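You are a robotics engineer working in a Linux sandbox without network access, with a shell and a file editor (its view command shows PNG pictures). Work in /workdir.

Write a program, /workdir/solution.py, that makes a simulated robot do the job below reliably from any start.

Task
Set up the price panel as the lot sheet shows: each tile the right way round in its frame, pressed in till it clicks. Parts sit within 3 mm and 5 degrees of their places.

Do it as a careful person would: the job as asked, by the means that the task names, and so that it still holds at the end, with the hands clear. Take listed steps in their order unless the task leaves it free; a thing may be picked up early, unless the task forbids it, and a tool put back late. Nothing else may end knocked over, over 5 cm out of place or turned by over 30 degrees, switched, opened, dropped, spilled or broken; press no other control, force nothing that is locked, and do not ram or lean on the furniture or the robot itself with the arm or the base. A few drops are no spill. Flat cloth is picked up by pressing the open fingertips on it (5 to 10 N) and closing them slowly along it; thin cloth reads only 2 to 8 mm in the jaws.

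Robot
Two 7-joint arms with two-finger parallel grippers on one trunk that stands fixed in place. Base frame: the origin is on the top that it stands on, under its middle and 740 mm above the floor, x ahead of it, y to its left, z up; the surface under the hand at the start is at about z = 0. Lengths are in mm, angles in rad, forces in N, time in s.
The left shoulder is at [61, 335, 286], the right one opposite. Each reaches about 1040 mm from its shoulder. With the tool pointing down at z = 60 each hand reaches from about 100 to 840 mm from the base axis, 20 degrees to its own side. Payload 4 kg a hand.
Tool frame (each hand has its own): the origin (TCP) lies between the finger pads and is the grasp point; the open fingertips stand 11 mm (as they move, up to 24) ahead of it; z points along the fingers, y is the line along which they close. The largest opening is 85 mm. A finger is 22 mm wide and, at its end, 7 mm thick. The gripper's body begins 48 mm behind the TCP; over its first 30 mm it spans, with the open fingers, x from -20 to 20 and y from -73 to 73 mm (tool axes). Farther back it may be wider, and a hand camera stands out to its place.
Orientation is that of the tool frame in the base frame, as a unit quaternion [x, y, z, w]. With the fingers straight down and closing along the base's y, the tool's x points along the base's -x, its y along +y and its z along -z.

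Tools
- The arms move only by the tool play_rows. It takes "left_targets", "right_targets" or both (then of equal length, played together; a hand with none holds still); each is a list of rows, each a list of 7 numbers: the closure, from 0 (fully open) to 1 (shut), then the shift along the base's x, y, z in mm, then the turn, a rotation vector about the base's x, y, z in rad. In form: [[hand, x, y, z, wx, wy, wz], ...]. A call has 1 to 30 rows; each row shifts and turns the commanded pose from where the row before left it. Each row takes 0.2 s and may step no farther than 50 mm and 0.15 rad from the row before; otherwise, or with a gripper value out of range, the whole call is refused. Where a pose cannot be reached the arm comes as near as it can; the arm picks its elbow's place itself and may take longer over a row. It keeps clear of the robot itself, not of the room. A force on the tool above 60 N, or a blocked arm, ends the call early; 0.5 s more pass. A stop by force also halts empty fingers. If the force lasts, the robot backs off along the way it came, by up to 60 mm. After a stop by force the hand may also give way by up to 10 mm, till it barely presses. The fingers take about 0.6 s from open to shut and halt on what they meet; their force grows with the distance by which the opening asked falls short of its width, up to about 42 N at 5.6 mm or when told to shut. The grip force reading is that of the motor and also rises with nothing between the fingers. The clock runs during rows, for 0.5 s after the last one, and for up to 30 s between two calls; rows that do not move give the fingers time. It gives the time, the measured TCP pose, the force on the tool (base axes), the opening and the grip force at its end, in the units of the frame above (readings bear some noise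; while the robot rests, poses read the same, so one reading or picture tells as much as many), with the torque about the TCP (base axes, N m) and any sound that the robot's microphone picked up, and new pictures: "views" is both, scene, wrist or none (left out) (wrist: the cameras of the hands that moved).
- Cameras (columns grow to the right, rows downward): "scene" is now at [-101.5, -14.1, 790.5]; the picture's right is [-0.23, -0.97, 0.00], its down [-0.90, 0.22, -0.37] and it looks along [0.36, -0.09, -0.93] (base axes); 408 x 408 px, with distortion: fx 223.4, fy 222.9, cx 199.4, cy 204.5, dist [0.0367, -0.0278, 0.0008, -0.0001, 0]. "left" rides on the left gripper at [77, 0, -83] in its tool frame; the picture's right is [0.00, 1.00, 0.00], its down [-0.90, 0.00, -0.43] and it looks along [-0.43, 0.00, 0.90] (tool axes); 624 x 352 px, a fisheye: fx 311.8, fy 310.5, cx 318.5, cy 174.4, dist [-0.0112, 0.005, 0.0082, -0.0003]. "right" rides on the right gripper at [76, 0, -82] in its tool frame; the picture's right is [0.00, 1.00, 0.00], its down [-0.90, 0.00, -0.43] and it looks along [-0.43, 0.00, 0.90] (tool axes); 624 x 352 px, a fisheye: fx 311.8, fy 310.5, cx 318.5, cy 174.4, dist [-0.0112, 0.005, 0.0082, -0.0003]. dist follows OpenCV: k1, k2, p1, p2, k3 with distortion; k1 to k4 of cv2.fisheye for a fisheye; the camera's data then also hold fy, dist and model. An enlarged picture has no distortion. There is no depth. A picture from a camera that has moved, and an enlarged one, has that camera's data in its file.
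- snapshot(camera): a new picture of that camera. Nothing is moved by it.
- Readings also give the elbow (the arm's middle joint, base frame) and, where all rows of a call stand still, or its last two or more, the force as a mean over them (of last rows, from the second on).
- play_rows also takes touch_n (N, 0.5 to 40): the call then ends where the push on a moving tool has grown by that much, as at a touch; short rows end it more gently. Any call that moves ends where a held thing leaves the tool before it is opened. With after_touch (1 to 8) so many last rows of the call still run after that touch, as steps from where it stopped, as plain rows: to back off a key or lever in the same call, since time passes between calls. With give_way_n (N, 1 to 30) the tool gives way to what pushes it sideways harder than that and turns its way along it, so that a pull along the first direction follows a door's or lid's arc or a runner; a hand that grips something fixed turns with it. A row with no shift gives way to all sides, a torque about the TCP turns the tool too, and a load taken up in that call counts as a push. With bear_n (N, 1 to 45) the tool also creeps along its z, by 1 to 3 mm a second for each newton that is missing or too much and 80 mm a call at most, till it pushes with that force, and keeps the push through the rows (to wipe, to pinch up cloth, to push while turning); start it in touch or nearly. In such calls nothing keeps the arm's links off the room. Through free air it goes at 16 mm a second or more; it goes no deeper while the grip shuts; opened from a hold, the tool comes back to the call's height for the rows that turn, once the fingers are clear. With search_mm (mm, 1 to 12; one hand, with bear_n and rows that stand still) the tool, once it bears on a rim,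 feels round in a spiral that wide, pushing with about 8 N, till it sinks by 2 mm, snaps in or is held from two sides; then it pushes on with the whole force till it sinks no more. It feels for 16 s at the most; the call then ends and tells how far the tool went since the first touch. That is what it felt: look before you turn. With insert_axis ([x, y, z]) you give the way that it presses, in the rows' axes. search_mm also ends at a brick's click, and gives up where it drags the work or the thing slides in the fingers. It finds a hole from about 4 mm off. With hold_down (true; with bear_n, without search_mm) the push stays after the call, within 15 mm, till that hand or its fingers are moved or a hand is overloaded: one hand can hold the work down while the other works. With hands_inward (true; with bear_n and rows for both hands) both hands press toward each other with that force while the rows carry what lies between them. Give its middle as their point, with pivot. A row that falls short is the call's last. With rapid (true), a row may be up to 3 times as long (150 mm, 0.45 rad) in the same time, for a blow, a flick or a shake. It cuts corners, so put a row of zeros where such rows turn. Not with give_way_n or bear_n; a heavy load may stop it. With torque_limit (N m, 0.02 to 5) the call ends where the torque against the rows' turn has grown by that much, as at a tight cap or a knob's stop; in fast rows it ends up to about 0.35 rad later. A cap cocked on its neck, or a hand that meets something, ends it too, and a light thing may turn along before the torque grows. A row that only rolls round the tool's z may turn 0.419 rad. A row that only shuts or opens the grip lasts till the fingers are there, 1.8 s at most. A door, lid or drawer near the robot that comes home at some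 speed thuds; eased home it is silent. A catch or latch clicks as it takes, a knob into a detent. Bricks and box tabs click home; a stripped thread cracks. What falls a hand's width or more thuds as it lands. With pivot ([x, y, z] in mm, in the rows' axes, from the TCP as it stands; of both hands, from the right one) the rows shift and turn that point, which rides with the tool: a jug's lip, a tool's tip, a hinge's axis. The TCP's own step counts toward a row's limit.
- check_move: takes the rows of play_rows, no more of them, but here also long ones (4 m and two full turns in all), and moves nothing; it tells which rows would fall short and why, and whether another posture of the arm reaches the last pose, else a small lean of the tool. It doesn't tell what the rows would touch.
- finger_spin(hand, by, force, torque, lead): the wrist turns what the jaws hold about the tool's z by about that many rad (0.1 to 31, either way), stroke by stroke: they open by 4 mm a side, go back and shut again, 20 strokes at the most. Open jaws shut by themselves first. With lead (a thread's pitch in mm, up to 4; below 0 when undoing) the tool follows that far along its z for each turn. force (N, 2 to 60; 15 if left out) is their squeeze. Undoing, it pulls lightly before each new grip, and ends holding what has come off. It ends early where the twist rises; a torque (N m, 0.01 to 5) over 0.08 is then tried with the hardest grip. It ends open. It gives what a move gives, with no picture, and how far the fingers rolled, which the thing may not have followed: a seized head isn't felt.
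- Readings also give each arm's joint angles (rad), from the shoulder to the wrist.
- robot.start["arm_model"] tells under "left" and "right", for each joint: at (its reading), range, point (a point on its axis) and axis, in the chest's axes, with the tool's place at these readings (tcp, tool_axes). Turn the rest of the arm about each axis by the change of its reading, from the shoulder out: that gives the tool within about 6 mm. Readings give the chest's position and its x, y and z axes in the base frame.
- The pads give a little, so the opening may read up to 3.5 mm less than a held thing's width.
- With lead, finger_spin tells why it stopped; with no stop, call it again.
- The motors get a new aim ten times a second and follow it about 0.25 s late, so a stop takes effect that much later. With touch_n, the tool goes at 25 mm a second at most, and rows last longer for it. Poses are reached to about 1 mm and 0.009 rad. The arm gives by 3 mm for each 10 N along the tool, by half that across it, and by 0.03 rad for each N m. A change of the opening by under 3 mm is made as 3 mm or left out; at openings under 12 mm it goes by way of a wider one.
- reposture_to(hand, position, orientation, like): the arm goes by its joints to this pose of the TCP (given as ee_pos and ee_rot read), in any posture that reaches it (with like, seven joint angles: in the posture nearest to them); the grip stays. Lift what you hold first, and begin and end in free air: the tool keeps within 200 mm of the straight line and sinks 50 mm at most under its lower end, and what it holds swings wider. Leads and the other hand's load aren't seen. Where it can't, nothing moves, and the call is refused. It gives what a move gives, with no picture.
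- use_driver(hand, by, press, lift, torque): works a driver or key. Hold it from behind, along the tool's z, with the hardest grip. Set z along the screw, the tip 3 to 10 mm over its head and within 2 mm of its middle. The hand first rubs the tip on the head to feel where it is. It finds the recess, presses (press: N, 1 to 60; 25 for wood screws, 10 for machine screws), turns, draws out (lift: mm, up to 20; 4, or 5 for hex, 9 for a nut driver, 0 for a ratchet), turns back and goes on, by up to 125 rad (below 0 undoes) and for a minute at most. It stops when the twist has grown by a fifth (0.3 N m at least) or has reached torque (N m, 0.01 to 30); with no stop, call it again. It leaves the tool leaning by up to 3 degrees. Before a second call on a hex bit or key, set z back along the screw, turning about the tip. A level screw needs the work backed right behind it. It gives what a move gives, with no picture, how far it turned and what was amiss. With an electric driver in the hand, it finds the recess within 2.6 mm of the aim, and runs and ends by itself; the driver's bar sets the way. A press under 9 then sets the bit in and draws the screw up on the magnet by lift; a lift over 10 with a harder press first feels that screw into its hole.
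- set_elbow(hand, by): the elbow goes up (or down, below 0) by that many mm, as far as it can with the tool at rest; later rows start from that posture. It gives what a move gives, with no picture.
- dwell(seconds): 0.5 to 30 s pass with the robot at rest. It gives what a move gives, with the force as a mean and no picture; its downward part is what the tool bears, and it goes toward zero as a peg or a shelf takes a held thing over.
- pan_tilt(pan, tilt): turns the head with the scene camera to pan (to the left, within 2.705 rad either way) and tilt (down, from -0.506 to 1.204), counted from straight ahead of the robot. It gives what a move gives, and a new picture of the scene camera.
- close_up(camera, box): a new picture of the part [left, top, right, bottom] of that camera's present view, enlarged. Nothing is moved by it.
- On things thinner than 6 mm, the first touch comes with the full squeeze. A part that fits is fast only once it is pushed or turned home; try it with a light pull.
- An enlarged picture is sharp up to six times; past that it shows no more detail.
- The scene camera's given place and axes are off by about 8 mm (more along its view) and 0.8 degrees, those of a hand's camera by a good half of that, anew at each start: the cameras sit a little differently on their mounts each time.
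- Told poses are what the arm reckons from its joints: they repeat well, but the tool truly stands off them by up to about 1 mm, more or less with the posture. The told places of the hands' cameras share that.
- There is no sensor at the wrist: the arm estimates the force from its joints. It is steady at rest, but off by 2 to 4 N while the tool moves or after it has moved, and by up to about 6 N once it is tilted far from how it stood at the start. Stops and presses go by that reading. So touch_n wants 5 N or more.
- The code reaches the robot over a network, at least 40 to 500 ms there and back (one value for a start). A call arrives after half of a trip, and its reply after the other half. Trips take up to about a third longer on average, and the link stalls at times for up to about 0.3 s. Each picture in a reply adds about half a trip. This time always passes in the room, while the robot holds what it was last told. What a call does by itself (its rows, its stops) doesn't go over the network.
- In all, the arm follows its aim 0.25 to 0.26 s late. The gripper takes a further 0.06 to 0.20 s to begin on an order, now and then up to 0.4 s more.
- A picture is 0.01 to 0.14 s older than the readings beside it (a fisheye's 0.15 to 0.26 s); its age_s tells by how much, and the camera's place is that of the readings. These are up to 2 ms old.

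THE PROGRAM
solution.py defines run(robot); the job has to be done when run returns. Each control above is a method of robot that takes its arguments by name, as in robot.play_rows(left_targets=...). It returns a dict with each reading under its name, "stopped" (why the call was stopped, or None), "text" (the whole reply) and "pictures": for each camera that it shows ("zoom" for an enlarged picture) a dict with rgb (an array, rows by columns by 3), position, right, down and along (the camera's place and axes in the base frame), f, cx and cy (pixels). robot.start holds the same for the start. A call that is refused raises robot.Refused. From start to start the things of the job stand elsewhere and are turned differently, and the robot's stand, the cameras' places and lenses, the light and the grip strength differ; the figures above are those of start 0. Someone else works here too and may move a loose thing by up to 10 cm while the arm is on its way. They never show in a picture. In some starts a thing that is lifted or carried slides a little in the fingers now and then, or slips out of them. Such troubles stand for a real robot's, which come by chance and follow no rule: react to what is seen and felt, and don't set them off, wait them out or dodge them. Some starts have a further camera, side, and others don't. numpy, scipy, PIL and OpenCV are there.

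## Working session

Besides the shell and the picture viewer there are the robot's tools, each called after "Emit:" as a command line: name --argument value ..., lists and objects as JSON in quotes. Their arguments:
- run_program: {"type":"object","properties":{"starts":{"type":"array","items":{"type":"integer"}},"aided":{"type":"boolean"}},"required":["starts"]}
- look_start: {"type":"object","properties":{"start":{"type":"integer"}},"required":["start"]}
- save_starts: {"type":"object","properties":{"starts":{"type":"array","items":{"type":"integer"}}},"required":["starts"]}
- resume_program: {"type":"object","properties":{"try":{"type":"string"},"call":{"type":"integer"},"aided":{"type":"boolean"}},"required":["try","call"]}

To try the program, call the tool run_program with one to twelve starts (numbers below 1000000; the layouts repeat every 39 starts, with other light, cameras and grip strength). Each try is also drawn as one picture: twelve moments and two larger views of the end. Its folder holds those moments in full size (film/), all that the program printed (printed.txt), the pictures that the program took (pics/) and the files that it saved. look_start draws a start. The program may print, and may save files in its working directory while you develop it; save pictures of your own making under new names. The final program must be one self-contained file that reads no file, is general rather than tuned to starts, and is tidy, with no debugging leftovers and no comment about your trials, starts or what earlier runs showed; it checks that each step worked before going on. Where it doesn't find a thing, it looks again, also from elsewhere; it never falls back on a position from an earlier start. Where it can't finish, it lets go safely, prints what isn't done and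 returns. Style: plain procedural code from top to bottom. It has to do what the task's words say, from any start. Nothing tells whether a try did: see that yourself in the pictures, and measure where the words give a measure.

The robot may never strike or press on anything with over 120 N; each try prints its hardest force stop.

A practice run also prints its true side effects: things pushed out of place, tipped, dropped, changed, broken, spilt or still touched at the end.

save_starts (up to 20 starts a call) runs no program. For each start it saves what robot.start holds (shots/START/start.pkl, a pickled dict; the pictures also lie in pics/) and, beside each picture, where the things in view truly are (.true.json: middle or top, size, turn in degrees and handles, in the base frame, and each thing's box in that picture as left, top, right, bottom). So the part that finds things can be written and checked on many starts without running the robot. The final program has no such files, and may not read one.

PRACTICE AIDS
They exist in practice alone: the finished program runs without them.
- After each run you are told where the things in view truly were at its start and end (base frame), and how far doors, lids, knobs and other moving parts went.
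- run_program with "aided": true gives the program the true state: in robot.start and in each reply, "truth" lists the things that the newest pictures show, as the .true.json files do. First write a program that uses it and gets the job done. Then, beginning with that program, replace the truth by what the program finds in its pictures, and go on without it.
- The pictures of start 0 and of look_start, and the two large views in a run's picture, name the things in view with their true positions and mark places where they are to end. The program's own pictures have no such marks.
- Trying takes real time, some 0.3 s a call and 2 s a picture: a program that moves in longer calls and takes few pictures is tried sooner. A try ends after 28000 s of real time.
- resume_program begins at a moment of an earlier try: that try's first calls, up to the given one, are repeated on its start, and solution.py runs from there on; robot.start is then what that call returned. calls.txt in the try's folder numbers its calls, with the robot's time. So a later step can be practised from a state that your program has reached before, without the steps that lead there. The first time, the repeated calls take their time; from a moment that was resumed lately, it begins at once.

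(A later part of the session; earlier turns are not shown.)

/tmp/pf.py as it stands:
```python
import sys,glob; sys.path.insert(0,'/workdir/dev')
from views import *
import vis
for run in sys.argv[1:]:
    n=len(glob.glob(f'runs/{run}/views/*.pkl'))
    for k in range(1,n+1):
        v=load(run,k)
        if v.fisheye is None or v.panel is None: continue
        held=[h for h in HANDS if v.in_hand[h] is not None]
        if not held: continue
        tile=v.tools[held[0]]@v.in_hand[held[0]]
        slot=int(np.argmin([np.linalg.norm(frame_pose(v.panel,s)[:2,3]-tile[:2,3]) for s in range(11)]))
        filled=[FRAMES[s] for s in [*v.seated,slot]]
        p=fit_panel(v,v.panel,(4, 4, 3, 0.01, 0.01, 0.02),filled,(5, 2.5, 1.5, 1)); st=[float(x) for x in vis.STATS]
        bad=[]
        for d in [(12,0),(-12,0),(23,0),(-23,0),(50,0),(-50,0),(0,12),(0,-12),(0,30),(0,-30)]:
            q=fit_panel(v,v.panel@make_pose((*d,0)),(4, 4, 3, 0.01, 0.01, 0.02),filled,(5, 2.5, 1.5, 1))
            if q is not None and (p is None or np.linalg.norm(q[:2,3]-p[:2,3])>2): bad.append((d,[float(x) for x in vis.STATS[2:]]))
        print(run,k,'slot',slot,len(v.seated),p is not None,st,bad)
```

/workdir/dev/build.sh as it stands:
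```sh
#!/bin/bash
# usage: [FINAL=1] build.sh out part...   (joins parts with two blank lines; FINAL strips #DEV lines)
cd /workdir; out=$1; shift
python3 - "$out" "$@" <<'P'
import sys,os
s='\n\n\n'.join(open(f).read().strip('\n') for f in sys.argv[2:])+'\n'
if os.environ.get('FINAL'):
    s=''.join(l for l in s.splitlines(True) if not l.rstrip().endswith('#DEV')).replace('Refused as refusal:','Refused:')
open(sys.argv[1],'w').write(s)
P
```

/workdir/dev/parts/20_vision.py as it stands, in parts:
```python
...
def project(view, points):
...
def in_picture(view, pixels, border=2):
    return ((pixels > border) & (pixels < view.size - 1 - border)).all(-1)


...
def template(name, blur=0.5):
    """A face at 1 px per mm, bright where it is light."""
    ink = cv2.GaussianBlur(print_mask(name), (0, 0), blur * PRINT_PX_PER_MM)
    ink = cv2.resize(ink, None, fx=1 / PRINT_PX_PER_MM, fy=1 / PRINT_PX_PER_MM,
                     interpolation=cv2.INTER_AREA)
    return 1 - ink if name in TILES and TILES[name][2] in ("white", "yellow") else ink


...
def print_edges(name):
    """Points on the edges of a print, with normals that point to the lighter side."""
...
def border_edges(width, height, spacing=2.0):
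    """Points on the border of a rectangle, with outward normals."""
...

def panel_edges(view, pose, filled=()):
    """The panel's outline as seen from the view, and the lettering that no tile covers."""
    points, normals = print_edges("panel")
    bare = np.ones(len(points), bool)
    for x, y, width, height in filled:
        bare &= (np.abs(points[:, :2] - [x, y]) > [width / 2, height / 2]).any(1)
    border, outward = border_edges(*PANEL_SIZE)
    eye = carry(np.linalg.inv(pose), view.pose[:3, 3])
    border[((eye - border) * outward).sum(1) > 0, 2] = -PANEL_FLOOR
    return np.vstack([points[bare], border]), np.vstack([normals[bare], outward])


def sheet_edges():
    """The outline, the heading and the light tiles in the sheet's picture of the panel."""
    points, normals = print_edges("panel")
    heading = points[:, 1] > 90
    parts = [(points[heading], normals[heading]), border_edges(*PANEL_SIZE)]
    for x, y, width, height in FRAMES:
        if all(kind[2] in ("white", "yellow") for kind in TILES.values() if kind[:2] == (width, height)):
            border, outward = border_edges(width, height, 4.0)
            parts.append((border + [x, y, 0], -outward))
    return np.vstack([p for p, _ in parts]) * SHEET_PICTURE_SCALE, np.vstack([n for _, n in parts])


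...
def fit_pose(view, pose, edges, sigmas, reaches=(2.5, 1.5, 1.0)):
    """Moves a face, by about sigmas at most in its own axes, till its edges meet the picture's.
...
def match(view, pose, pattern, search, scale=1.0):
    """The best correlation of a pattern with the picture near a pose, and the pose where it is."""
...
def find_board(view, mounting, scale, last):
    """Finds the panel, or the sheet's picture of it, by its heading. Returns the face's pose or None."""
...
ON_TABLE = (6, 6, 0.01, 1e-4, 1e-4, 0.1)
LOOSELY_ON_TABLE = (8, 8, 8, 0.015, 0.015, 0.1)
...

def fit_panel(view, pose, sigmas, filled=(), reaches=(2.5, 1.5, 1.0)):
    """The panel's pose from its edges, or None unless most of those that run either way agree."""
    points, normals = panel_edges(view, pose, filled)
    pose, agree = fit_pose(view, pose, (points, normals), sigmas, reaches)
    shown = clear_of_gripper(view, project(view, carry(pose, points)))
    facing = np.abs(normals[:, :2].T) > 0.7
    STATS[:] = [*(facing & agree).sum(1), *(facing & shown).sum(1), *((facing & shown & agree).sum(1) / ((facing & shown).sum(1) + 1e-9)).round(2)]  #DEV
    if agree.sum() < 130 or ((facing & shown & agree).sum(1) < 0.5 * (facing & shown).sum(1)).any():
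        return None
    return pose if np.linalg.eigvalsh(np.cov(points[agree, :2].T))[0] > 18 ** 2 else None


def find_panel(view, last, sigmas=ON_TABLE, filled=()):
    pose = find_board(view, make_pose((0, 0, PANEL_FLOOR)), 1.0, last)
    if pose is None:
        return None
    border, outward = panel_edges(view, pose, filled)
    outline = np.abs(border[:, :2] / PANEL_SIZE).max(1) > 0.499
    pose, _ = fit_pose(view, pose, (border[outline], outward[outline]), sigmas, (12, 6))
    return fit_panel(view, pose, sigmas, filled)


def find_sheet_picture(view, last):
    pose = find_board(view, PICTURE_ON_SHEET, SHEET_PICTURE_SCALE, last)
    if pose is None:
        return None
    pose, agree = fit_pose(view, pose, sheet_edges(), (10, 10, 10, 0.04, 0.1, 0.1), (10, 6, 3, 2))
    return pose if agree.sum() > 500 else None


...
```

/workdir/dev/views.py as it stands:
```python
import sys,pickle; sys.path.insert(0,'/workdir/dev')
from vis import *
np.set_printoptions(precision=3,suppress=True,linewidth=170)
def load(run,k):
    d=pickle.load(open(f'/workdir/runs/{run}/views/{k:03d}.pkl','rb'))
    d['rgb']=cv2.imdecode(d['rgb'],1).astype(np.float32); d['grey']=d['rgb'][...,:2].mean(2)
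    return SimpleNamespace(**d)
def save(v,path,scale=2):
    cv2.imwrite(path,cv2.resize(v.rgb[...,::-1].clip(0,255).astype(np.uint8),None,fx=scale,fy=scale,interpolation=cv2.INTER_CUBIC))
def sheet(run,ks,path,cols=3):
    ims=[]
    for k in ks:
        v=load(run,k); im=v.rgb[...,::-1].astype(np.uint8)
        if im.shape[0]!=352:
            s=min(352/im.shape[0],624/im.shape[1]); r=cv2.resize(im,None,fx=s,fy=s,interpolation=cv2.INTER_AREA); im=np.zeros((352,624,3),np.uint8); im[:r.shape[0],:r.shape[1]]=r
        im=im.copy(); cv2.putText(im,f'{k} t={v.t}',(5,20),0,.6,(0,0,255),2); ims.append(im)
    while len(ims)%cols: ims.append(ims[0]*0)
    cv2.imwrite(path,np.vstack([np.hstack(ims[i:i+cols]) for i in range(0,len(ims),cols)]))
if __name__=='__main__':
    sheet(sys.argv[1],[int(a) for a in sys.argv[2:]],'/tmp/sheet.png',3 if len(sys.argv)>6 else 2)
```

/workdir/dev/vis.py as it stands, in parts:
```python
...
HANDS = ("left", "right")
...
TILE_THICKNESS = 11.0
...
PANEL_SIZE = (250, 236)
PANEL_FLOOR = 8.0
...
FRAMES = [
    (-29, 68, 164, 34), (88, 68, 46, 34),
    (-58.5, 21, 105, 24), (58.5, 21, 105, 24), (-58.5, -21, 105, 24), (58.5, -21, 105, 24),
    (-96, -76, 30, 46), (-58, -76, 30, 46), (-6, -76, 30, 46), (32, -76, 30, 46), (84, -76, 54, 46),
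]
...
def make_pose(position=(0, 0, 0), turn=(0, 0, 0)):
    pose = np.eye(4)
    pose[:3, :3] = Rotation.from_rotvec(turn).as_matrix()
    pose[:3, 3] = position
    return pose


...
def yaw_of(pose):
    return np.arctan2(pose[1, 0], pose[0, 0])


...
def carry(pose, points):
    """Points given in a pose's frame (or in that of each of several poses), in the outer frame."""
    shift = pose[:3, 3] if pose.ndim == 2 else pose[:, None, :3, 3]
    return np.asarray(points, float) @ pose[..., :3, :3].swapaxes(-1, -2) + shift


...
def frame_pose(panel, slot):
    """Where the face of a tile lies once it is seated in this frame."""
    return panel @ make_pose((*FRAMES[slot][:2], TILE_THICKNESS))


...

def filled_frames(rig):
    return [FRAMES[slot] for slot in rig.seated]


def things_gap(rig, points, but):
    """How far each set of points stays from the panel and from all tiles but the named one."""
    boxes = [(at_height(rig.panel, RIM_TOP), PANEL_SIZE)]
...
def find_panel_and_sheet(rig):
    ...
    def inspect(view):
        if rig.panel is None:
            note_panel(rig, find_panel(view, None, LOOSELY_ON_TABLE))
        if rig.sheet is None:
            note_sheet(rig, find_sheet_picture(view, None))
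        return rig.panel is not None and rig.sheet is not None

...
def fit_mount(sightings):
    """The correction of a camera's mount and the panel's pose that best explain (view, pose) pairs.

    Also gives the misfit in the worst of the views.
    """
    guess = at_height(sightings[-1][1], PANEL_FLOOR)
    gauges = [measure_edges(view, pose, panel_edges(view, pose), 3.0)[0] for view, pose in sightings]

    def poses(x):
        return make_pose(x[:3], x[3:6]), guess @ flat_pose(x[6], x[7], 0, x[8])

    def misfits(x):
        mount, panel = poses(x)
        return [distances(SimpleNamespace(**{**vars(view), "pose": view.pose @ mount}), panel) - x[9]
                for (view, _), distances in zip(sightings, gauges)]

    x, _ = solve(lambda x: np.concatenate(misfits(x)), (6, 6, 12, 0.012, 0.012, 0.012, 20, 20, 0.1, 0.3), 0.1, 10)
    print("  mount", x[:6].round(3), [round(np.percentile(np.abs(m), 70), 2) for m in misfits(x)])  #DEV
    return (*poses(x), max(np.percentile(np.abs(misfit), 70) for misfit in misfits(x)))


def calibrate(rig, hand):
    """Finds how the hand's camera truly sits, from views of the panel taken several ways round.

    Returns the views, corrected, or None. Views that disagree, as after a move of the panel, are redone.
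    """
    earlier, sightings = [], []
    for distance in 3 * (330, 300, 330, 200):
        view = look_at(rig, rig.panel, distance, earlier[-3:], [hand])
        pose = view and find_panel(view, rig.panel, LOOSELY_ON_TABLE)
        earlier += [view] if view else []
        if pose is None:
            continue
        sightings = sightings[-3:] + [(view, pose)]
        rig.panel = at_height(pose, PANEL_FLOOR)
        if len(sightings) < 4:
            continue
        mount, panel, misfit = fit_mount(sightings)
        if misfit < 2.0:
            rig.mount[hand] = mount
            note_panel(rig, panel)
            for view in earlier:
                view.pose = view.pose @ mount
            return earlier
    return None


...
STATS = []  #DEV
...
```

View /tmp/sheet.png

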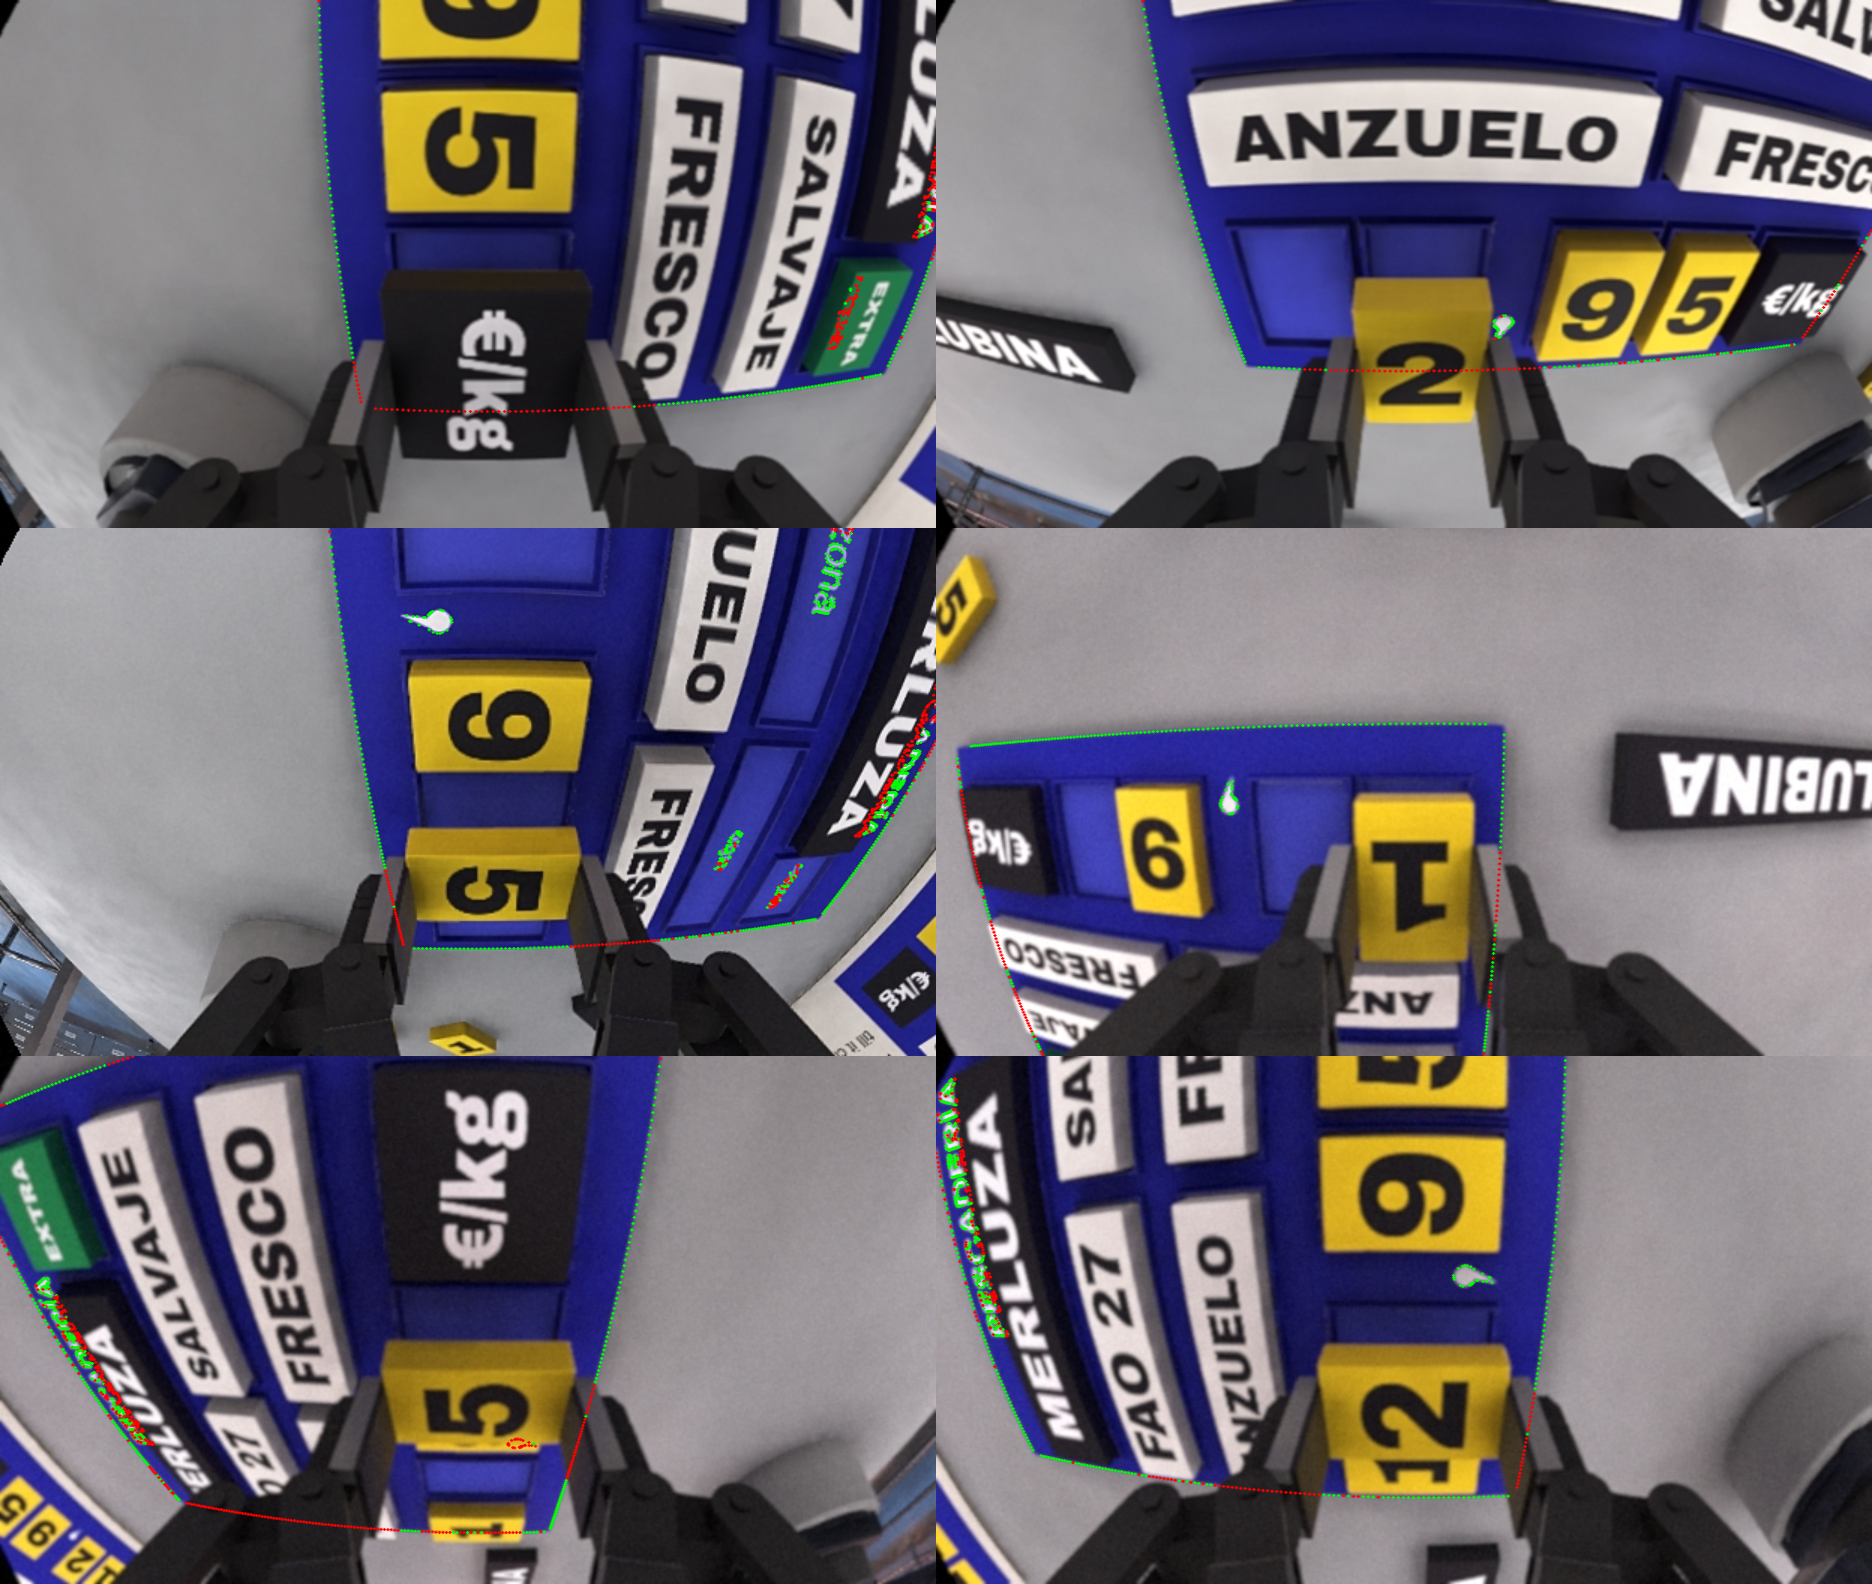

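```bash
cd /workdir && python - <<'E'
p='dev/parts/20_vision.py'; s=open(p).read()
a=s.index('def panel_edges('); b=s.index('def sheet_edges(')
s=s[:a]+'''def panel_edges(view, pose, filled=()):
    """The panel's outline and lettering as seen from the view, but for what tiles in frames hide."""
    border, outward = border_edges(*PANEL_SIZE)
    eye = carry(np.linalg.inv(pose), view.pose[:3, 3])
    border[((eye - border) * outward).sum(1) > 0, 2] = -PANEL_FLOOR
    points, normals = map(np.vstack, zip(print_edges("panel"), (border, outward)))
    heights = np.linspace(0, TILE_THICKNESS + 2, 4)[:, None, None]
    sight = points + (eye - points) * (heights - points[:, 2:]) / (eye[2] - points[:, 2:])
    bare = np.ones(len(points), bool)
    for x, y, width, height in filled:
        bare &= (np.abs(sight[..., :2] - [x, y]) > [width / 2 + 2, height / 2 + 2]).any(2).all(0)
    return points[bare], normals[bare]


'''+s[b:]
s=s.replace("< 0.5 * (facing & shown).sum(1)).any()","< 0.68 * (facing & shown).sum(1)).any()")
open(p,'w').write(s)
E
dev/build.sh dev/vis.py dev/parts/[0-9]*
python /tmp/pf.py 011_start10 011_start27 011_start8 | cut -c1-220 | awk '{print}' | python -c "
import sys,re
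for l in sys.stdin:
    st=eval(re.search(r'\[.*?\]',l).group(0))
    if min(st[4:])<0.88 or not l.strip().endswith('[]') or min(st[:2])<120: print(l,end='')"
cat > /tmp/pacc.py <<'E'
import sys,re; sys.path.insert(0,'/workdir/dev')
from views import *
R={0:[],60:[],150:[]}
for run in sys.argv[1:]:
    L=open(f'runs/{run}/printed.txt').read().split('\n'); name=None
    for i,l in enumerate(L):
        m=re.match(r'(\S+( \d\d)?) t=\S+ at',l)
        if m: name=m.group(1)
        m=re.search(r'\[v(\d+)\]  held \d+/\d \[(.*?)\] \[(.*?)\] ERR \[(.*?)\]',l)
        if m and 'ERR' in L[i+1]:
            z=load(run,int(m.group(1))); v=load(run,int(m.group(1))-1); hand=[h for h in HANDS if z.in_hand[h] is not None][0]
            guess=z.tools[hand]@z.in_hand[hand]
            old=guess@make_pose(np.array(m.group(2).split(),float),np.array(m.group(3).split(),float))
            err=np.array(eval(m.group(4))); perr=np.array(eval(re.search(r'ERR (\[.*?\])',L[i+1]).group(1)))
            if abs(perr).max()>10 or len(v.seated)<2: continue
            pose,_=fit_pose(z,match(z,guess,template(name),12)[1],print_edges(name),(3,3,3,.02,.1,.03))
            terr=err+pose[:3,3]-old[:3,3]
            sh,tu=[np.array(x) for x in eval(re.search(r'panel (\[array.*?\)\]) ERR',L[i+1]).group(1).replace('array',''))]
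            oldp=v.panel.copy(); oldp[:3,3]+=sh; oldp[:3,:3]=Rotation.from_rotvec(tu).as_matrix()@oldp[:3,:3]
            slot=int(np.argmin([np.linalg.norm(frame_pose(v.panel,s)[:2,3]-pose[:2,3]) for s in range(11)]))
            F={}
            for n in R:
                E=[panel_edges(v,v.panel,[FRAMES[s] for s in [*v.seated,slot]])]+[(print_edges(t)[0][:n]+[*FRAMES[s][:2],11],print_edges(t)[1][:n]) for s,t in v.seated.items()]
                p,ag=fit_pose(v,v.panel,tuple(map(np.vstack,zip(*E))),(4, 4, 3, 0.01, 0.01, 0.02),(5, 2.5, 1.5, 1))
                F[n]=frame_pose(p,slot)
            print(run,name,[(F[n][:3,3]-F[0][:3,3]).round(2) for n in (60,150)],(F[0][:3,3]-frame_pose(oldp,slot)[:3,3]).round(2),np.degrees(yaw_of(F[150])-yaw_of(F[0])).round(2))
E
python /tmp/pacc.py 011_start10 011_start27 011_start8
```

```text
011_start10 25 slot 10 3 True [306.0, 329.0, 245.0, 314.0, 0.94, 0.86] []
011_start10 28 slot 9 4 True [430.0, 521.0, 363.0, 513.0, 0.97, 0.86] []
011_start10 75 slot 4 7 True [362.0, 531.0, 292.0, 511.0, 0.89, 0.82] []
011_start10 88 slot 1 9 False [44.0, 88.0, 154.0, 163.0, 0.26, 0.48] [((-23, 0), [129.0, 79.0, 0.99, 0.96])]
011_start10 92 slot 1 9 False [37.0, 89.0, 156.0, 161.0, 0.22, 0.48] [((-23, 0), [130.0, 80.0, 0.99, 0.99])]
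011_start27 42 slot 1 7 True [161.0, 194.0, 155.0, 196.0, 0.9, 0.87] []
011_start27 53 slot 1 7 True [184.0, 204.0, 164.0, 208.0, 0.97, 0.85] []
011_start27 56 slot 10 7 False [46.0, 90.0, 45.0, 100.0, 0.02, 0.68] []
011_start27 59 slot 7 8 True [87.0, 76.0, 43.0, 10.0, 1.0, 0.9] []
011_start27 62 slot 6 9 True [111.0, 139.0, 49.0, 106.0, 1.0, 0.92] []
011_start27 70 slot 1 10 True [124.0, 62.0, 115.0, 15.0, 1.0, 1.0] [((-12, 0), [115.0, 10.0, 0.7, 1.0])]
011_start8 33 slot 10 7 True [75.0, 71.0, 68.0, 27.0, 0.87, 0.85] []
011_start8 36 slot 6 8 True [84.0, 129.0, 46.0, 126.0, 0.98, 1.0] []
011_start8 39 slot 9 9 True [60.0, 221.0, 55.0, 141.0, 0.85, 0.9] []
011_start8 43 slot 7 10 True [118.0, 205.0, 76.0, 189.0, 0.93, 0.85] []
011_start10 9 [array([-0.01, -0.08,  0.03]), array([-0.23, -0.28,  0.29])] [ 0.02 -0.05 -0.02] -0.04
011_start10 EUR/kg [array([ 0.11, -0.42,  0.06]), array([ 0.09, -0.46,  0.18])] [-0.01  0.01  0.04] 0.14
011_start10 5 [array([-0.07,  0.01,  0.21]), array([-0.16,  0.09,  0.49])] [-0.01  0.   -0.07] -0.02
011_start10 2 [array([ 0.06, -0.1 ,  0.61]), array([ 0.03, -0.03,  0.82])] [-0.05  0.01 -0.08] 0.07
011_start10 1 [array([-0.07,  0.02,  0.03]), array([-0.19,  0.06,  0.1 ])] [ 0.02  0.02 -0.02] -0.04
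011_start10 1 [array([-0.07,  0.02,  0.02]), array([-0.16,  0.1 ,  0.02])] [0.04 0.03 0.04] -0.04
011_start10 MERLUZA [array([0.07, 0.01, 0.05]), array([0.08, 0.04, 0.09])] [ 0.01  0.01 -0.01] -0.06
011_start10 MERLUZA [array([0.09, 0.06, 0.14]), array([0.08, 0.09, 0.21])] [ 0.01 -0.1  -0.11] -0.09
011_start10 MERLUZA [array([0.04, 0.04, 0.1 ]), array([0.06, 0.07, 0.14])] [ 0.04 -0.04 -0.04] -0.05
011_start10 MERLUZA [array([0.1 , 0.07, 0.08]), array([0.12, 0.07, 0.12])] [-0.03 -0.03 -0.06] -0.08
011_start10 EXTRA [array([ 0.04, -0.06,  0.21]), array([ 0.11, -0.07,  0.37])] [ 0.03  0.01 -0.02] 0.04
011_start10 EXTRA [array([ 0.02, -0.06,  0.22]), array([ 0.09, -0.07,  0.35])] [0.01 0.08 0.05] 0.05
011_start10 EXTRA [array([ 0.09, -0.08,  0.08]), array([ 0.19, -0.1 ,  0.15])] [-0.12  0.01  0.14] 0.06
011_start10 EXTRA [array([ 0.08, -0.07,  0.09]), array([ 0.18, -0.08,  0.22])] [0.01 0.04 0.05] 0.03
011_start10 EXTRA [array([ 0.01, -0.05,  0.2 ]), array([ 0.09, -0.06,  0.34])] [-0.09  0.04  0.17] 0.05
011_start10 ANZUELO [array([-0.22, -0.01,  0.22]), array([-0.26, -0.01,  0.48])] [ 0.01  0.02 -0.04] -0.01
011_start10 EXTRA [array([-0.06, -0.06,  0.32]), array([ 0.09, -0.05,  0.43])] [-0.03 -0.06 -0.02] 0.01
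011_start10 EXTRA [array([ 0.05, -0.1 ,  0.13]), array([ 0.14, -0.09,  0.33])] [-0.06  0.02  0.15] 0.03
011_start10 EXTRA [array([ 0.07, -0.09,  0.07]), array([ 0.21, -0.1 ,  0.23])] [-0.01 -0.    0.02] 0.06
011_start27 ANZUELO [array([ 0.02, -0.  ,  0.02]), array([0.04, 0.01, 0.06])] [0.01 0.   0.02] -0.02
011_start27 9 [array([0.  , 0.01, 0.01]), array([0.03, 0.05, 0.06])] [0.02 0.04 0.04] -0.0
011_start27 5 [array([-0.04,  0.05,  0.05]), array([-0.07,  0.17,  0.12])] [ 0.05 -0.01  0.02] -0.01
011_start27 SALVAJE [array([-0.16,  0.15,  0.14]), array([-0.16,  0.19,  0.49])] [ 0.07 -0.08 -0.01] 0.03
011_start27 FAO 27 [array([-0.05,  0.08,  0.08]), array([-0.07,  0.17,  0.19])] [ 0.03 -0.03  0.01] 0.05
011_start27 EXTRA [array([-0.03, -0.08,  0.04]), array([ 0.06, -0.21,  0.23])] [ 0.03 -0.12 -0.14] 0.07
011_start27 EXTRA [array([-0.11, -0.02,  0.24]), array([-0.07, -0.1 ,  0.22])] [0.03 0.05 0.1 ] 0.04
011_start27 EXTRA [array([ 0.02, -0.08,  0.05]), array([ 0.08, -0.17,  0.27])] [0.01 0.01 0.01] 0.04
011_start27 EUR/kg [array([ 0.1 , -0.33,  0.7 ]), array([ 0.04, -0.24,  0.84])] [-0.33  0.08 -0.22] 0.05
011_start27 2 [array([0.34, 0.05, 0.32]), array([0.33, 0.09, 0.4 ])] [ 0.06 -0.06  0.07] 0.35
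011_start27 1 [array([0.03, 0.05, 0.42]), array([-0.05,  0.09,  0.67])] [-0.07  0.09 -0.26] -0.04
011_start27 EXTRA [array([-0.38,  0.01,  0.9 ]), array([-0.28, -0.03,  0.8 ])] [ 0.12  0.28 -0.53] 0.07
011_start8 EXTRA [array([ 0.02, -0.02, -0.05]), array([ 0.04, -0.03, -0.1 ])] [0.   0.04 0.1 ] -0.01
011_start8 ANZUELO [array([0.06, 0.03, 0.03]), array([0.1 , 0.07, 0.04])] [-0.03 -0.01  0.01] -0.03
011_start8 9 [array([-0.11,  0.  ,  0.13]), array([-0.18, -0.  ,  0.22])] [0.04 0.06 0.02] 0.06
011_start8 FRESCO [array([ 0.17, -0.07,  0.15]), array([ 0.38, -0.1 ,  0.27])] [-0.02  0.01  0.  ] 0.05
011_start8 SALVAJE [array([-0.12, -0.04,  0.21]), array([-0.1 , -0.02,  0.42])] [ 0.04  0.   -0.02] 0.08
011_start8 EUR/kg [array([0.03, 0.13, 0.86]), array([0.04, 0.09, 0.97])] [-0.03  0.08 -0.63] 0.05
011_start8 1 [array([-0.36,  0.14,  0.65]), array([-0.37,  0.16,  0.63])] [-0.01 -0.01  0.05] -0.02
011_start8 5 [array([ 0.3 , -0.14,  0.36]), array([ 0.24, -0.25,  0.34])] [-0.16 -0.2   0.1 ] 0.08
011_start8 2 [array([ 0.01, -0.09,  0.65]), array([-0.15, -0.12,  0.95])] [-0.23  0.21 -0.61] 0.02
```

```bash
cd /workdir && python - <<'E'
p='dev/parts/20_vision.py'; s=open(p).read()
a=s.index('def panel_edges('); b=s.index('def sheet_edges(')
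s=s[:a]+'''def panel_edges(view, pose, filled):
    """The outline and the lettering of the panel and of its tiles, as far as the view may show them.

    filled names the tile in each frame that has one; None stands for a tile that is not seated.
    """
    border, outward = border_edges(*PANEL_SIZE)
    eye = carry(np.linalg.inv(pose), view.pose[:3, 3])
    border[((eye - border) * outward).sum(1) > 0, 2] = -PANEL_FLOOR
    points, normals = map(np.vstack, zip(print_edges("panel"), (border, outward)))
    heights = np.linspace(0, TILE_THICKNESS + 2, 4)[:, None, None]
    sight = points + (eye - points) * (heights - points[:, 2:]) / (eye[2] - points[:, 2:])
    bare, parts = np.ones(len(points), bool), []
    for slot, name in filled.items():
        x, y, width, height = FRAMES[slot]
        bare &= (np.abs(sight[..., :2] - [x, y]) > [width / 2 + 2, height / 2 + 2]).any(2).all(0)
        if name:
            parts.append((print_edges(name)[0][:80] + [x, y, TILE_THICKNESS], print_edges(name)[1][:80]))
    return tuple(map(np.vstack, zip((points[bare], normals[bare]), *parts)))


'''+s[b:]
s=s.replace("def fit_panel(view, pose, sigmas, filled=(), reaches","def fit_panel(view, pose, sigmas, filled, reaches")
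s=s.replace("def find_panel(view, last, sigmas=ON_TABLE, filled=()):","def find_panel(view, last, sigmas, filled):")
open(p,'w').write(s)
p='dev/parts/40_look.py'; s=open(p).read()
s=s.replace('''def filled_frames(rig):
    return [FRAMES[slot] for slot in rig.seated]
''','''def filled_frames(rig):
    """The seated tile for each frame that has one, and None for a frame with a loose tile over it."""
    loose = carry(np.linalg.inv(rig.panel), np.reshape([tile.pose[:3, 3] for tile in rig.tiles.values()], (-1, 3)))
    covered = [slot for slot, frame in enumerate(FRAMES) if (np.abs(loose[:, :2] - frame[:2]) < frame[2:]).all(1).any()]
    return {**dict.fromkeys(covered), **rig.seated}
''')
s=s.replace("find_panel(view, None, LOOSELY_ON_TABLE)","find_panel(view, None, LOOSELY_ON_TABLE, {})").replace("find_panel(view, rig.panel, LOOSELY_ON_TABLE)","find_panel(view, rig.panel, LOOSELY_ON_TABLE, {})").replace("panel_edges(view, pose), 3.0)","panel_edges(view, pose, {}), 3.0)")
open(p,'w').write(s)
E
sed -i 's/filled=\[FRAMES\[s\] for s in \[\*v.seated,slot\]\]/filled={slot:None,**v.seated}/' /tmp/pf.py
dev/build.sh dev/vis.py dev/parts/[0-9]*
python /tmp/pf.py 011_start10 011_start27 011_start8 | cut -c1-220 | python -c "
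import sys,re
for l in sys.stdin:
    st=eval(re.search(r'\[.*?\]',l).group(0))
    if min(st[4:])<0.82 or not l.strip().endswith('[]') or min(st[:2])<120: print(l,end='')"
```

```text
011_start10 88 slot 1 9 False [101.0, 128.0, 347.0, 364.0, 0.27, 0.32] [((-23, 0), [280.0, 230.0, 0.93, 0.9])]
011_start10 92 slot 1 9 False [85.0, 114.0, 347.0, 362.0, 0.24, 0.28] [((-23, 0), [281.0, 232.0, 0.94, 0.92])]
011_start27 42 slot 1 7 True [261.0, 279.0, 260.0, 298.0, 0.89, 0.81] []
011_start27 48 slot 1 7 True [372.0, 344.0, 305.0, 369.0, 0.98, 0.8] []
011_start27 53 slot 1 7 True [302.0, 310.0, 264.0, 329.0, 0.95, 0.79] []
011_start27 56 slot 10 7 True [190.0, 225.0, 165.0, 219.0, 0.73, 0.8] []
011_start27 70 slot 1 10 True [262.0, 200.0, 137.0, 39.0, 0.99, 0.79] []
```

```bash
cd /workdir && python - <<'E'
p='dev/parts/20_vision.py'; s=open(p).read()
a=s.index('def find_panel('); b=s.index('def find_sheet_picture(')
s=s[:a]+'''def find_panel(view, last, sigmas, filled):
    """The panel's pose, near the last one or anywhere else in the view, or None."""
    pose = None if last is None else fit_panel(view, last, sigmas, filled)
    guess = find_board(view, make_pose((0, 0, PANEL_FLOOR)), 1.0, last) if pose is None else None
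    if guess is None:
        return pose
    points, normals = panel_edges(view, guess, filled)
    outline = np.abs(points[:, :2] / PANEL_SIZE).max(1) > 0.499
    guess, _ = fit_pose(view, guess, (points[outline], normals[outline]), sigmas, (12, 6))
    return fit_panel(view, guess, sigmas, filled, (2.5, 1.5, 1))


'''+s[b:]
s=s.replace("def fit_panel(view, pose, sigmas, filled, reaches=(2.5, 1.5, 1.0)):","def fit_panel(view, pose, sigmas, filled, reaches=(5, 2.5, 1.5, 1)):")
open(p,'w').write(s)
E
dev/build.sh dev/vis.py dev/parts/[0-9]*
cat > /tmp/pf2.py <<'E'
import sys,glob; sys.path.insert(0,'/workdir/dev')
from views import *
import vis
T={'start0':(297,-178),'start10':(401,70),'start27':(248,12),'start8':(275,-109)}
for run in sys.argv[1:]:
    n=len(glob.glob(f'runs/{run}/views/*.pkl')); worst=[]
    for k in range(1,n+1):
        v=load(run,k)
        if v.fisheye is None: continue
        held=[h for h in HANDS if v.in_hand[h] is not None]
        t=np.array(T[run.split('_')[1]])
        sig=LOOSELY_ON_TABLE if not v.tiles else ON_TABLE
        if held: sig=(4, 4, 3, 0.01, 0.01, 0.02)
        c=project(v,np.array([[*t,8.]]))
        if not held and (in_picture(v,c,20)[0]):
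            vis.STATS[:]=[]
            p=find_panel(v,v.panel,sig,dict(v.seated)); st=[float(x) for x in vis.STATS]
            if p is None or min(st[4:])<0.8 or np.linalg.norm(p[:2,3]-t)>12: print(run,k,'dist',np.linalg.norm(v.pose[:3,3]-[*t,8]).round(),None if p is None else p[:3,3].round(1),st)
        if v.panel is None or np.linalg.norm(v.panel[:2,3]-t)>12 or k%2: continue
        for d in [(12,0),(-12,0),(23,0),(-23,0),(0,12),(0,-12)]:
            for sg in (sig,):
                E=panel_edges(v,v.panel,dict(v.seated))
                g=v.panel@make_pose((*d,0))
                q,_=fit_pose(v,g,E,sg,(5,2.5,1.5,1))
                if np.linalg.norm(q[:2,3]-v.panel[:2,3])>6:
                    r=fit_panel(v,g,sg,dict(v.seated))
                    if sum(vis.STATS[:2])>130: worst.append((float(min(vis.STATS[4:])),k,d,r is not None))
    print(run,'false',sorted(worst)[-6:])
E
python /tmp/pf2.py 011_start0 011_start10 011_start27 011_start8
```

```text
011_start0 2 dist 331.0 [ 299.  -176.     5.3] [714.0, 782.0, 465.0, 373.0, 0.85, 0.79]
011_start0 3 dist 302.0 [ 296.  -176.9    6. ] [689.0, 717.0, 561.0, 707.0, 0.79, 0.86]
011_start0 4 dist 331.0 [ 299.8 -179.2    7.3] [657.0, 682.0, 612.0, 736.0, 0.84, 0.78]
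011_start0 7 dist 329.0 [ 296.5 -177.4   -5.9] [617.0, 687.0, 478.0, 534.0, 0.73, 0.75]
011_start0 8 dist 300.0 None [598.0, 604.0, 477.0, 432.0, 0.67, 0.72]
011_start0 9 dist 333.0 [ 290.1 -172.7   -3.5] [590.0, 678.0, 759.0, 759.0, 0.71, 0.76]
011_start0 10 dist 194.0 None [182.0, 235.0, 362.0, 577.0, 0.23, 0.29]
011_start0 11 dist 329.0 [ 296.5 -177.3   -5.5] [625.0, 693.0, 597.0, 722.0, 0.78, 0.8]
011_start0 12 dist 300.0 [ 297.  -185.5   -3.1] [598.0, 742.0, 458.0, 373.0, 0.76, 0.8]
011_start0 13 dist 328.0 [ 288.1 -178.6   -3.9] [605.0, 631.0, 770.0, 759.0, 0.72, 0.69]
011_start0 14 dist 199.0 None [152.0, 226.0, 376.0, 596.0, 0.15, 0.27]
011_start0 15 dist 429.0 None [569.0, 648.0, 674.0, 805.0, 0.66, 0.73]
011_start0 16 dist 299.0 [ 297.  -185.6   -3.1] [606.0, 737.0, 458.0, 373.0, 0.77, 0.8]
011_start0 17 dist 332.0 [ 290.  -172.7   -3.3] [566.0, 673.0, 765.0, 759.0, 0.69, 0.75]
011_start0 18 dist 199.0 None [145.0, 200.0, 388.0, 618.0, 0.14, 0.25]
011_start0 false [(0.28, 4, (-12, 0), False), (0.28, 16, (-12, 0), False), (0.29, 14, (-23, 0), False), (0.31, 10, (0, 12), False), (0.32, 4, (12, 0), False), (0.36, 2, (0, 12), False)]
011_start10 1 dist 482.0 None [482.0, 517.0, 755.0, 759.0, 0.63, 0.68]
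011_start10 2 dist 487.0 None [533.0, 531.0, 785.0, 759.0, 0.66, 0.69]
011_start10 3 dist 330.0 None [600.0, 701.0, 459.0, 373.0, 0.68, 0.72]
011_start10 4 dist 298.0 [401.8  68.7   4.7] [631.0, 643.0, 516.0, 631.0, 0.7, 0.77]
011_start10 5 dist 330.0 None [650.0, 551.0, 585.0, 687.0, 0.79, 0.62]
011_start10 6 dist 201.0 None [126.0, 205.0, 493.0, 332.0, 0.22, 0.33]
011_start10 7 dist 337.0 None [485.0, 524.0, 635.0, 779.0, 0.57, 0.57]
011_start10 8 dist 331.0 [396.8  62.6   6. ] [620.0, 725.0, 464.0, 373.0, 0.72, 0.75]
011_start10 9 dist 301.0 [395.3  70.9   9.7] [612.0, 683.0, 605.0, 726.0, 0.74, 0.79]
011_start10 10 dist 331.0 [399.4  70.5   3. ] [577.0, 726.0, 747.0, 778.0, 0.72, 0.83]
011_start10 11 dist 200.0 None [293.0, 136.0, 445.0, 558.0, 0.44, 0.19]
011_start10 12 dist 331.0 [396.9  66.5   3.3] [638.0, 576.0, 513.0, 613.0, 0.8, 0.68]
011_start10 15 dist 357.0 [396.4  67.6   8. ] [296.0, 384.0, 217.0, 324.0, 0.98, 0.73]
011_start10 37 dist 346.0 [405.   68.1   8. ] [751.0, 797.0, 874.0, 731.0, 0.79, 0.85]
011_start10 46 dist 216.0 [401.1  67.9   8. ] [614.0, 677.0, 475.0, 601.0, 0.86, 0.7]
011_start10 50 dist 215.0 [400.9  68.    8. ] [604.0, 686.0, 470.0, 599.0, 0.89, 0.76]
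011_start10 54 dist 215.0 [400.5  68.    8. ] [617.0, 688.0, 471.0, 599.0, 0.87, 0.72]
011_start10 57 dist 462.0 None [203.0, 215.0, 33.0, 5.0, 0.91, 0.4]
011_start10 60 dist 326.0 [402.7  69.    8. ] [732.0, 782.0, 823.0, 890.0, 0.73, 0.76]
011_start10 61 dist 187.0 [401.7  68.6   8. ] [429.0, 389.0, 434.0, 516.0, 0.79, 0.71]
011_start10 66 dist 326.0 [402.2  70.4   8. ] [705.0, 800.0, 826.0, 893.0, 0.69, 0.78]
011_start10 67 dist 185.0 [400.9  69.7   8. ] [438.0, 377.0, 432.0, 515.0, 0.81, 0.71]
011_start10 70 dist 326.0 [401.5  71.6   8. ] [736.0, 807.0, 825.0, 893.0, 0.72, 0.78]
011_start10 71 dist 181.0 [400.2  71.2   8. ] [433.0, 376.0, 433.0, 512.0, 0.84, 0.71]
011_start10 90 dist 334.0 None [100.0, 309.0, 690.0, 819.0, 0.14, 0.36]
011_start10 94 dist 334.0 None [128.0, 342.0, 690.0, 827.0, 0.17, 0.39]
011_start10 111 dist 188.0 None [408.0, 314.0, 445.0, 526.0, 0.74, 0.57]
011_start10 115 dist 188.0 None [403.0, 289.0, 444.0, 528.0, 0.73, 0.52]
011_start10 116 dist 200.0 None [432.0, 379.0, 454.0, 564.0, 0.75, 0.62]
011_start10 120 dist 199.0 None [414.0, 355.0, 455.0, 562.0, 0.74, 0.58]
011_start10 false [(0.37, 54, (12, 0), False), (0.39, 46, (12, 0), False), (0.4, 16, (0, -12), False), (0.4, 22, (0, 12), False), (0.41, 22, (0, -12), False), (0.42, 28, (-12, 0), False)]
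011_start27 3 dist 734.0 [243.8   0.5  15.2] [325.0, 398.0, 0.0, 0.0, 0.0, 0.0]
011_start27 6 dist 330.0 [253.4  15.2  17.9] [619.0, 761.0, 450.0, 410.0, 0.78, 0.8]
011_start27 7 dist 201.0 None [163.0, 283.0, 356.0, 336.0, 0.23, 0.29]
011_start27 8 dist 430.0 [244.2  13.6  18.4] [638.0, 688.0, 723.0, 781.0, 0.76, 0.76]
011_start27 10 dist 330.0 [253.6  15.2  18.1] [621.0, 761.0, 447.0, 409.0, 0.76, 0.83]
011_start27 11 dist 201.0 None [367.0, 470.0, 313.0, 320.0, 0.43, 0.4]
011_start27 15 dist 200.0 None [187.0, 216.0, 444.0, 549.0, 0.23, 0.22]
011_start27 45 dist 184.0 None [401.0, 317.0, 389.0, 505.0, 0.76, 0.57]
011_start27 46 dist 336.0 [249.9  14.    8. ] [528.0, 476.0, 616.0, 587.0, 0.79, 0.74]
011_start27 51 dist 176.0 None [111.0, 218.0, 311.0, 364.0, 0.24, 0.4]
011_start27 65 dist 314.0 [248.7  13.9   8. ] [647.0, 691.0, 295.0, 236.0, 0.72, 0.72]
011_start27 66 dist 236.0 None [256.0, 277.0, 197.0, 119.0, 0.69, 0.44]
011_start27 67 dist 231.0 None [367.0, 325.0, 234.0, 176.0, 0.68, 0.48]
011_start27 68 dist 237.0 None [389.0, 353.0, 227.0, 175.0, 0.6, 0.4]
011_start27 69 dist 236.0 None [282.0, 254.0, 200.0, 127.0, 0.69, 0.35]
011_start27 72 dist 291.0 [248.8  13.5   8. ] [762.0, 793.0, 547.0, 547.0, 0.78, 0.75]
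011_start27 73 dist 292.0 [247.2  10.7   8. ] [629.0, 700.0, 615.0, 745.0, 0.7, 0.76]
011_start27 false [(0.56, 24, (12, 0), False), (0.75, 8, (0, -12), True), (0.77, 10, (0, 12), True), (0.78, 32, (0, 12), True), (0.79, 6, (0, 12), True), (0.8, 16, (-12, 0), True)]
011_start8 2 dist 331.0 [ 274.2 -109.8   12.5] [639.0, 674.0, 459.0, 373.0, 0.74, 0.71]
011_start8 3 dist 300.0 [ 275.7 -109.2   12. ] [571.0, 635.0, 636.0, 709.0, 0.7, 0.75]
011_start8 4 dist 331.0 None [574.0, 584.0, 605.0, 731.0, 0.72, 0.65]
011_start8 6 dist 330.0 [ 276.5 -114.     2.6] [715.0, 753.0, 461.0, 373.0, 0.87, 0.79]
011_start8 8 dist 329.0 [ 275.1 -110.2    1.4] [637.0, 774.0, 754.0, 759.0, 0.77, 0.86]
011_start8 41 dist 542.0 [ 277.  -107.2    8. ] [81.0, 85.0, 0.0, 0.0, 0.0, 0.0]
011_start8 42 dist 284.0 [ 273.6 -107.2    8. ] [433.0, 631.0, 388.0, 456.0, 0.71, 0.97]
011_start8 false [(0.36, 10, (12, 0), False), (0.38, 32, (-12, 0), False), (0.41, 32, (-23, 0), False), (0.46, 24, (0, 12), False), (0.5, 24, (0, -12), False), (0.52, 12, (12, 0), False)]
```

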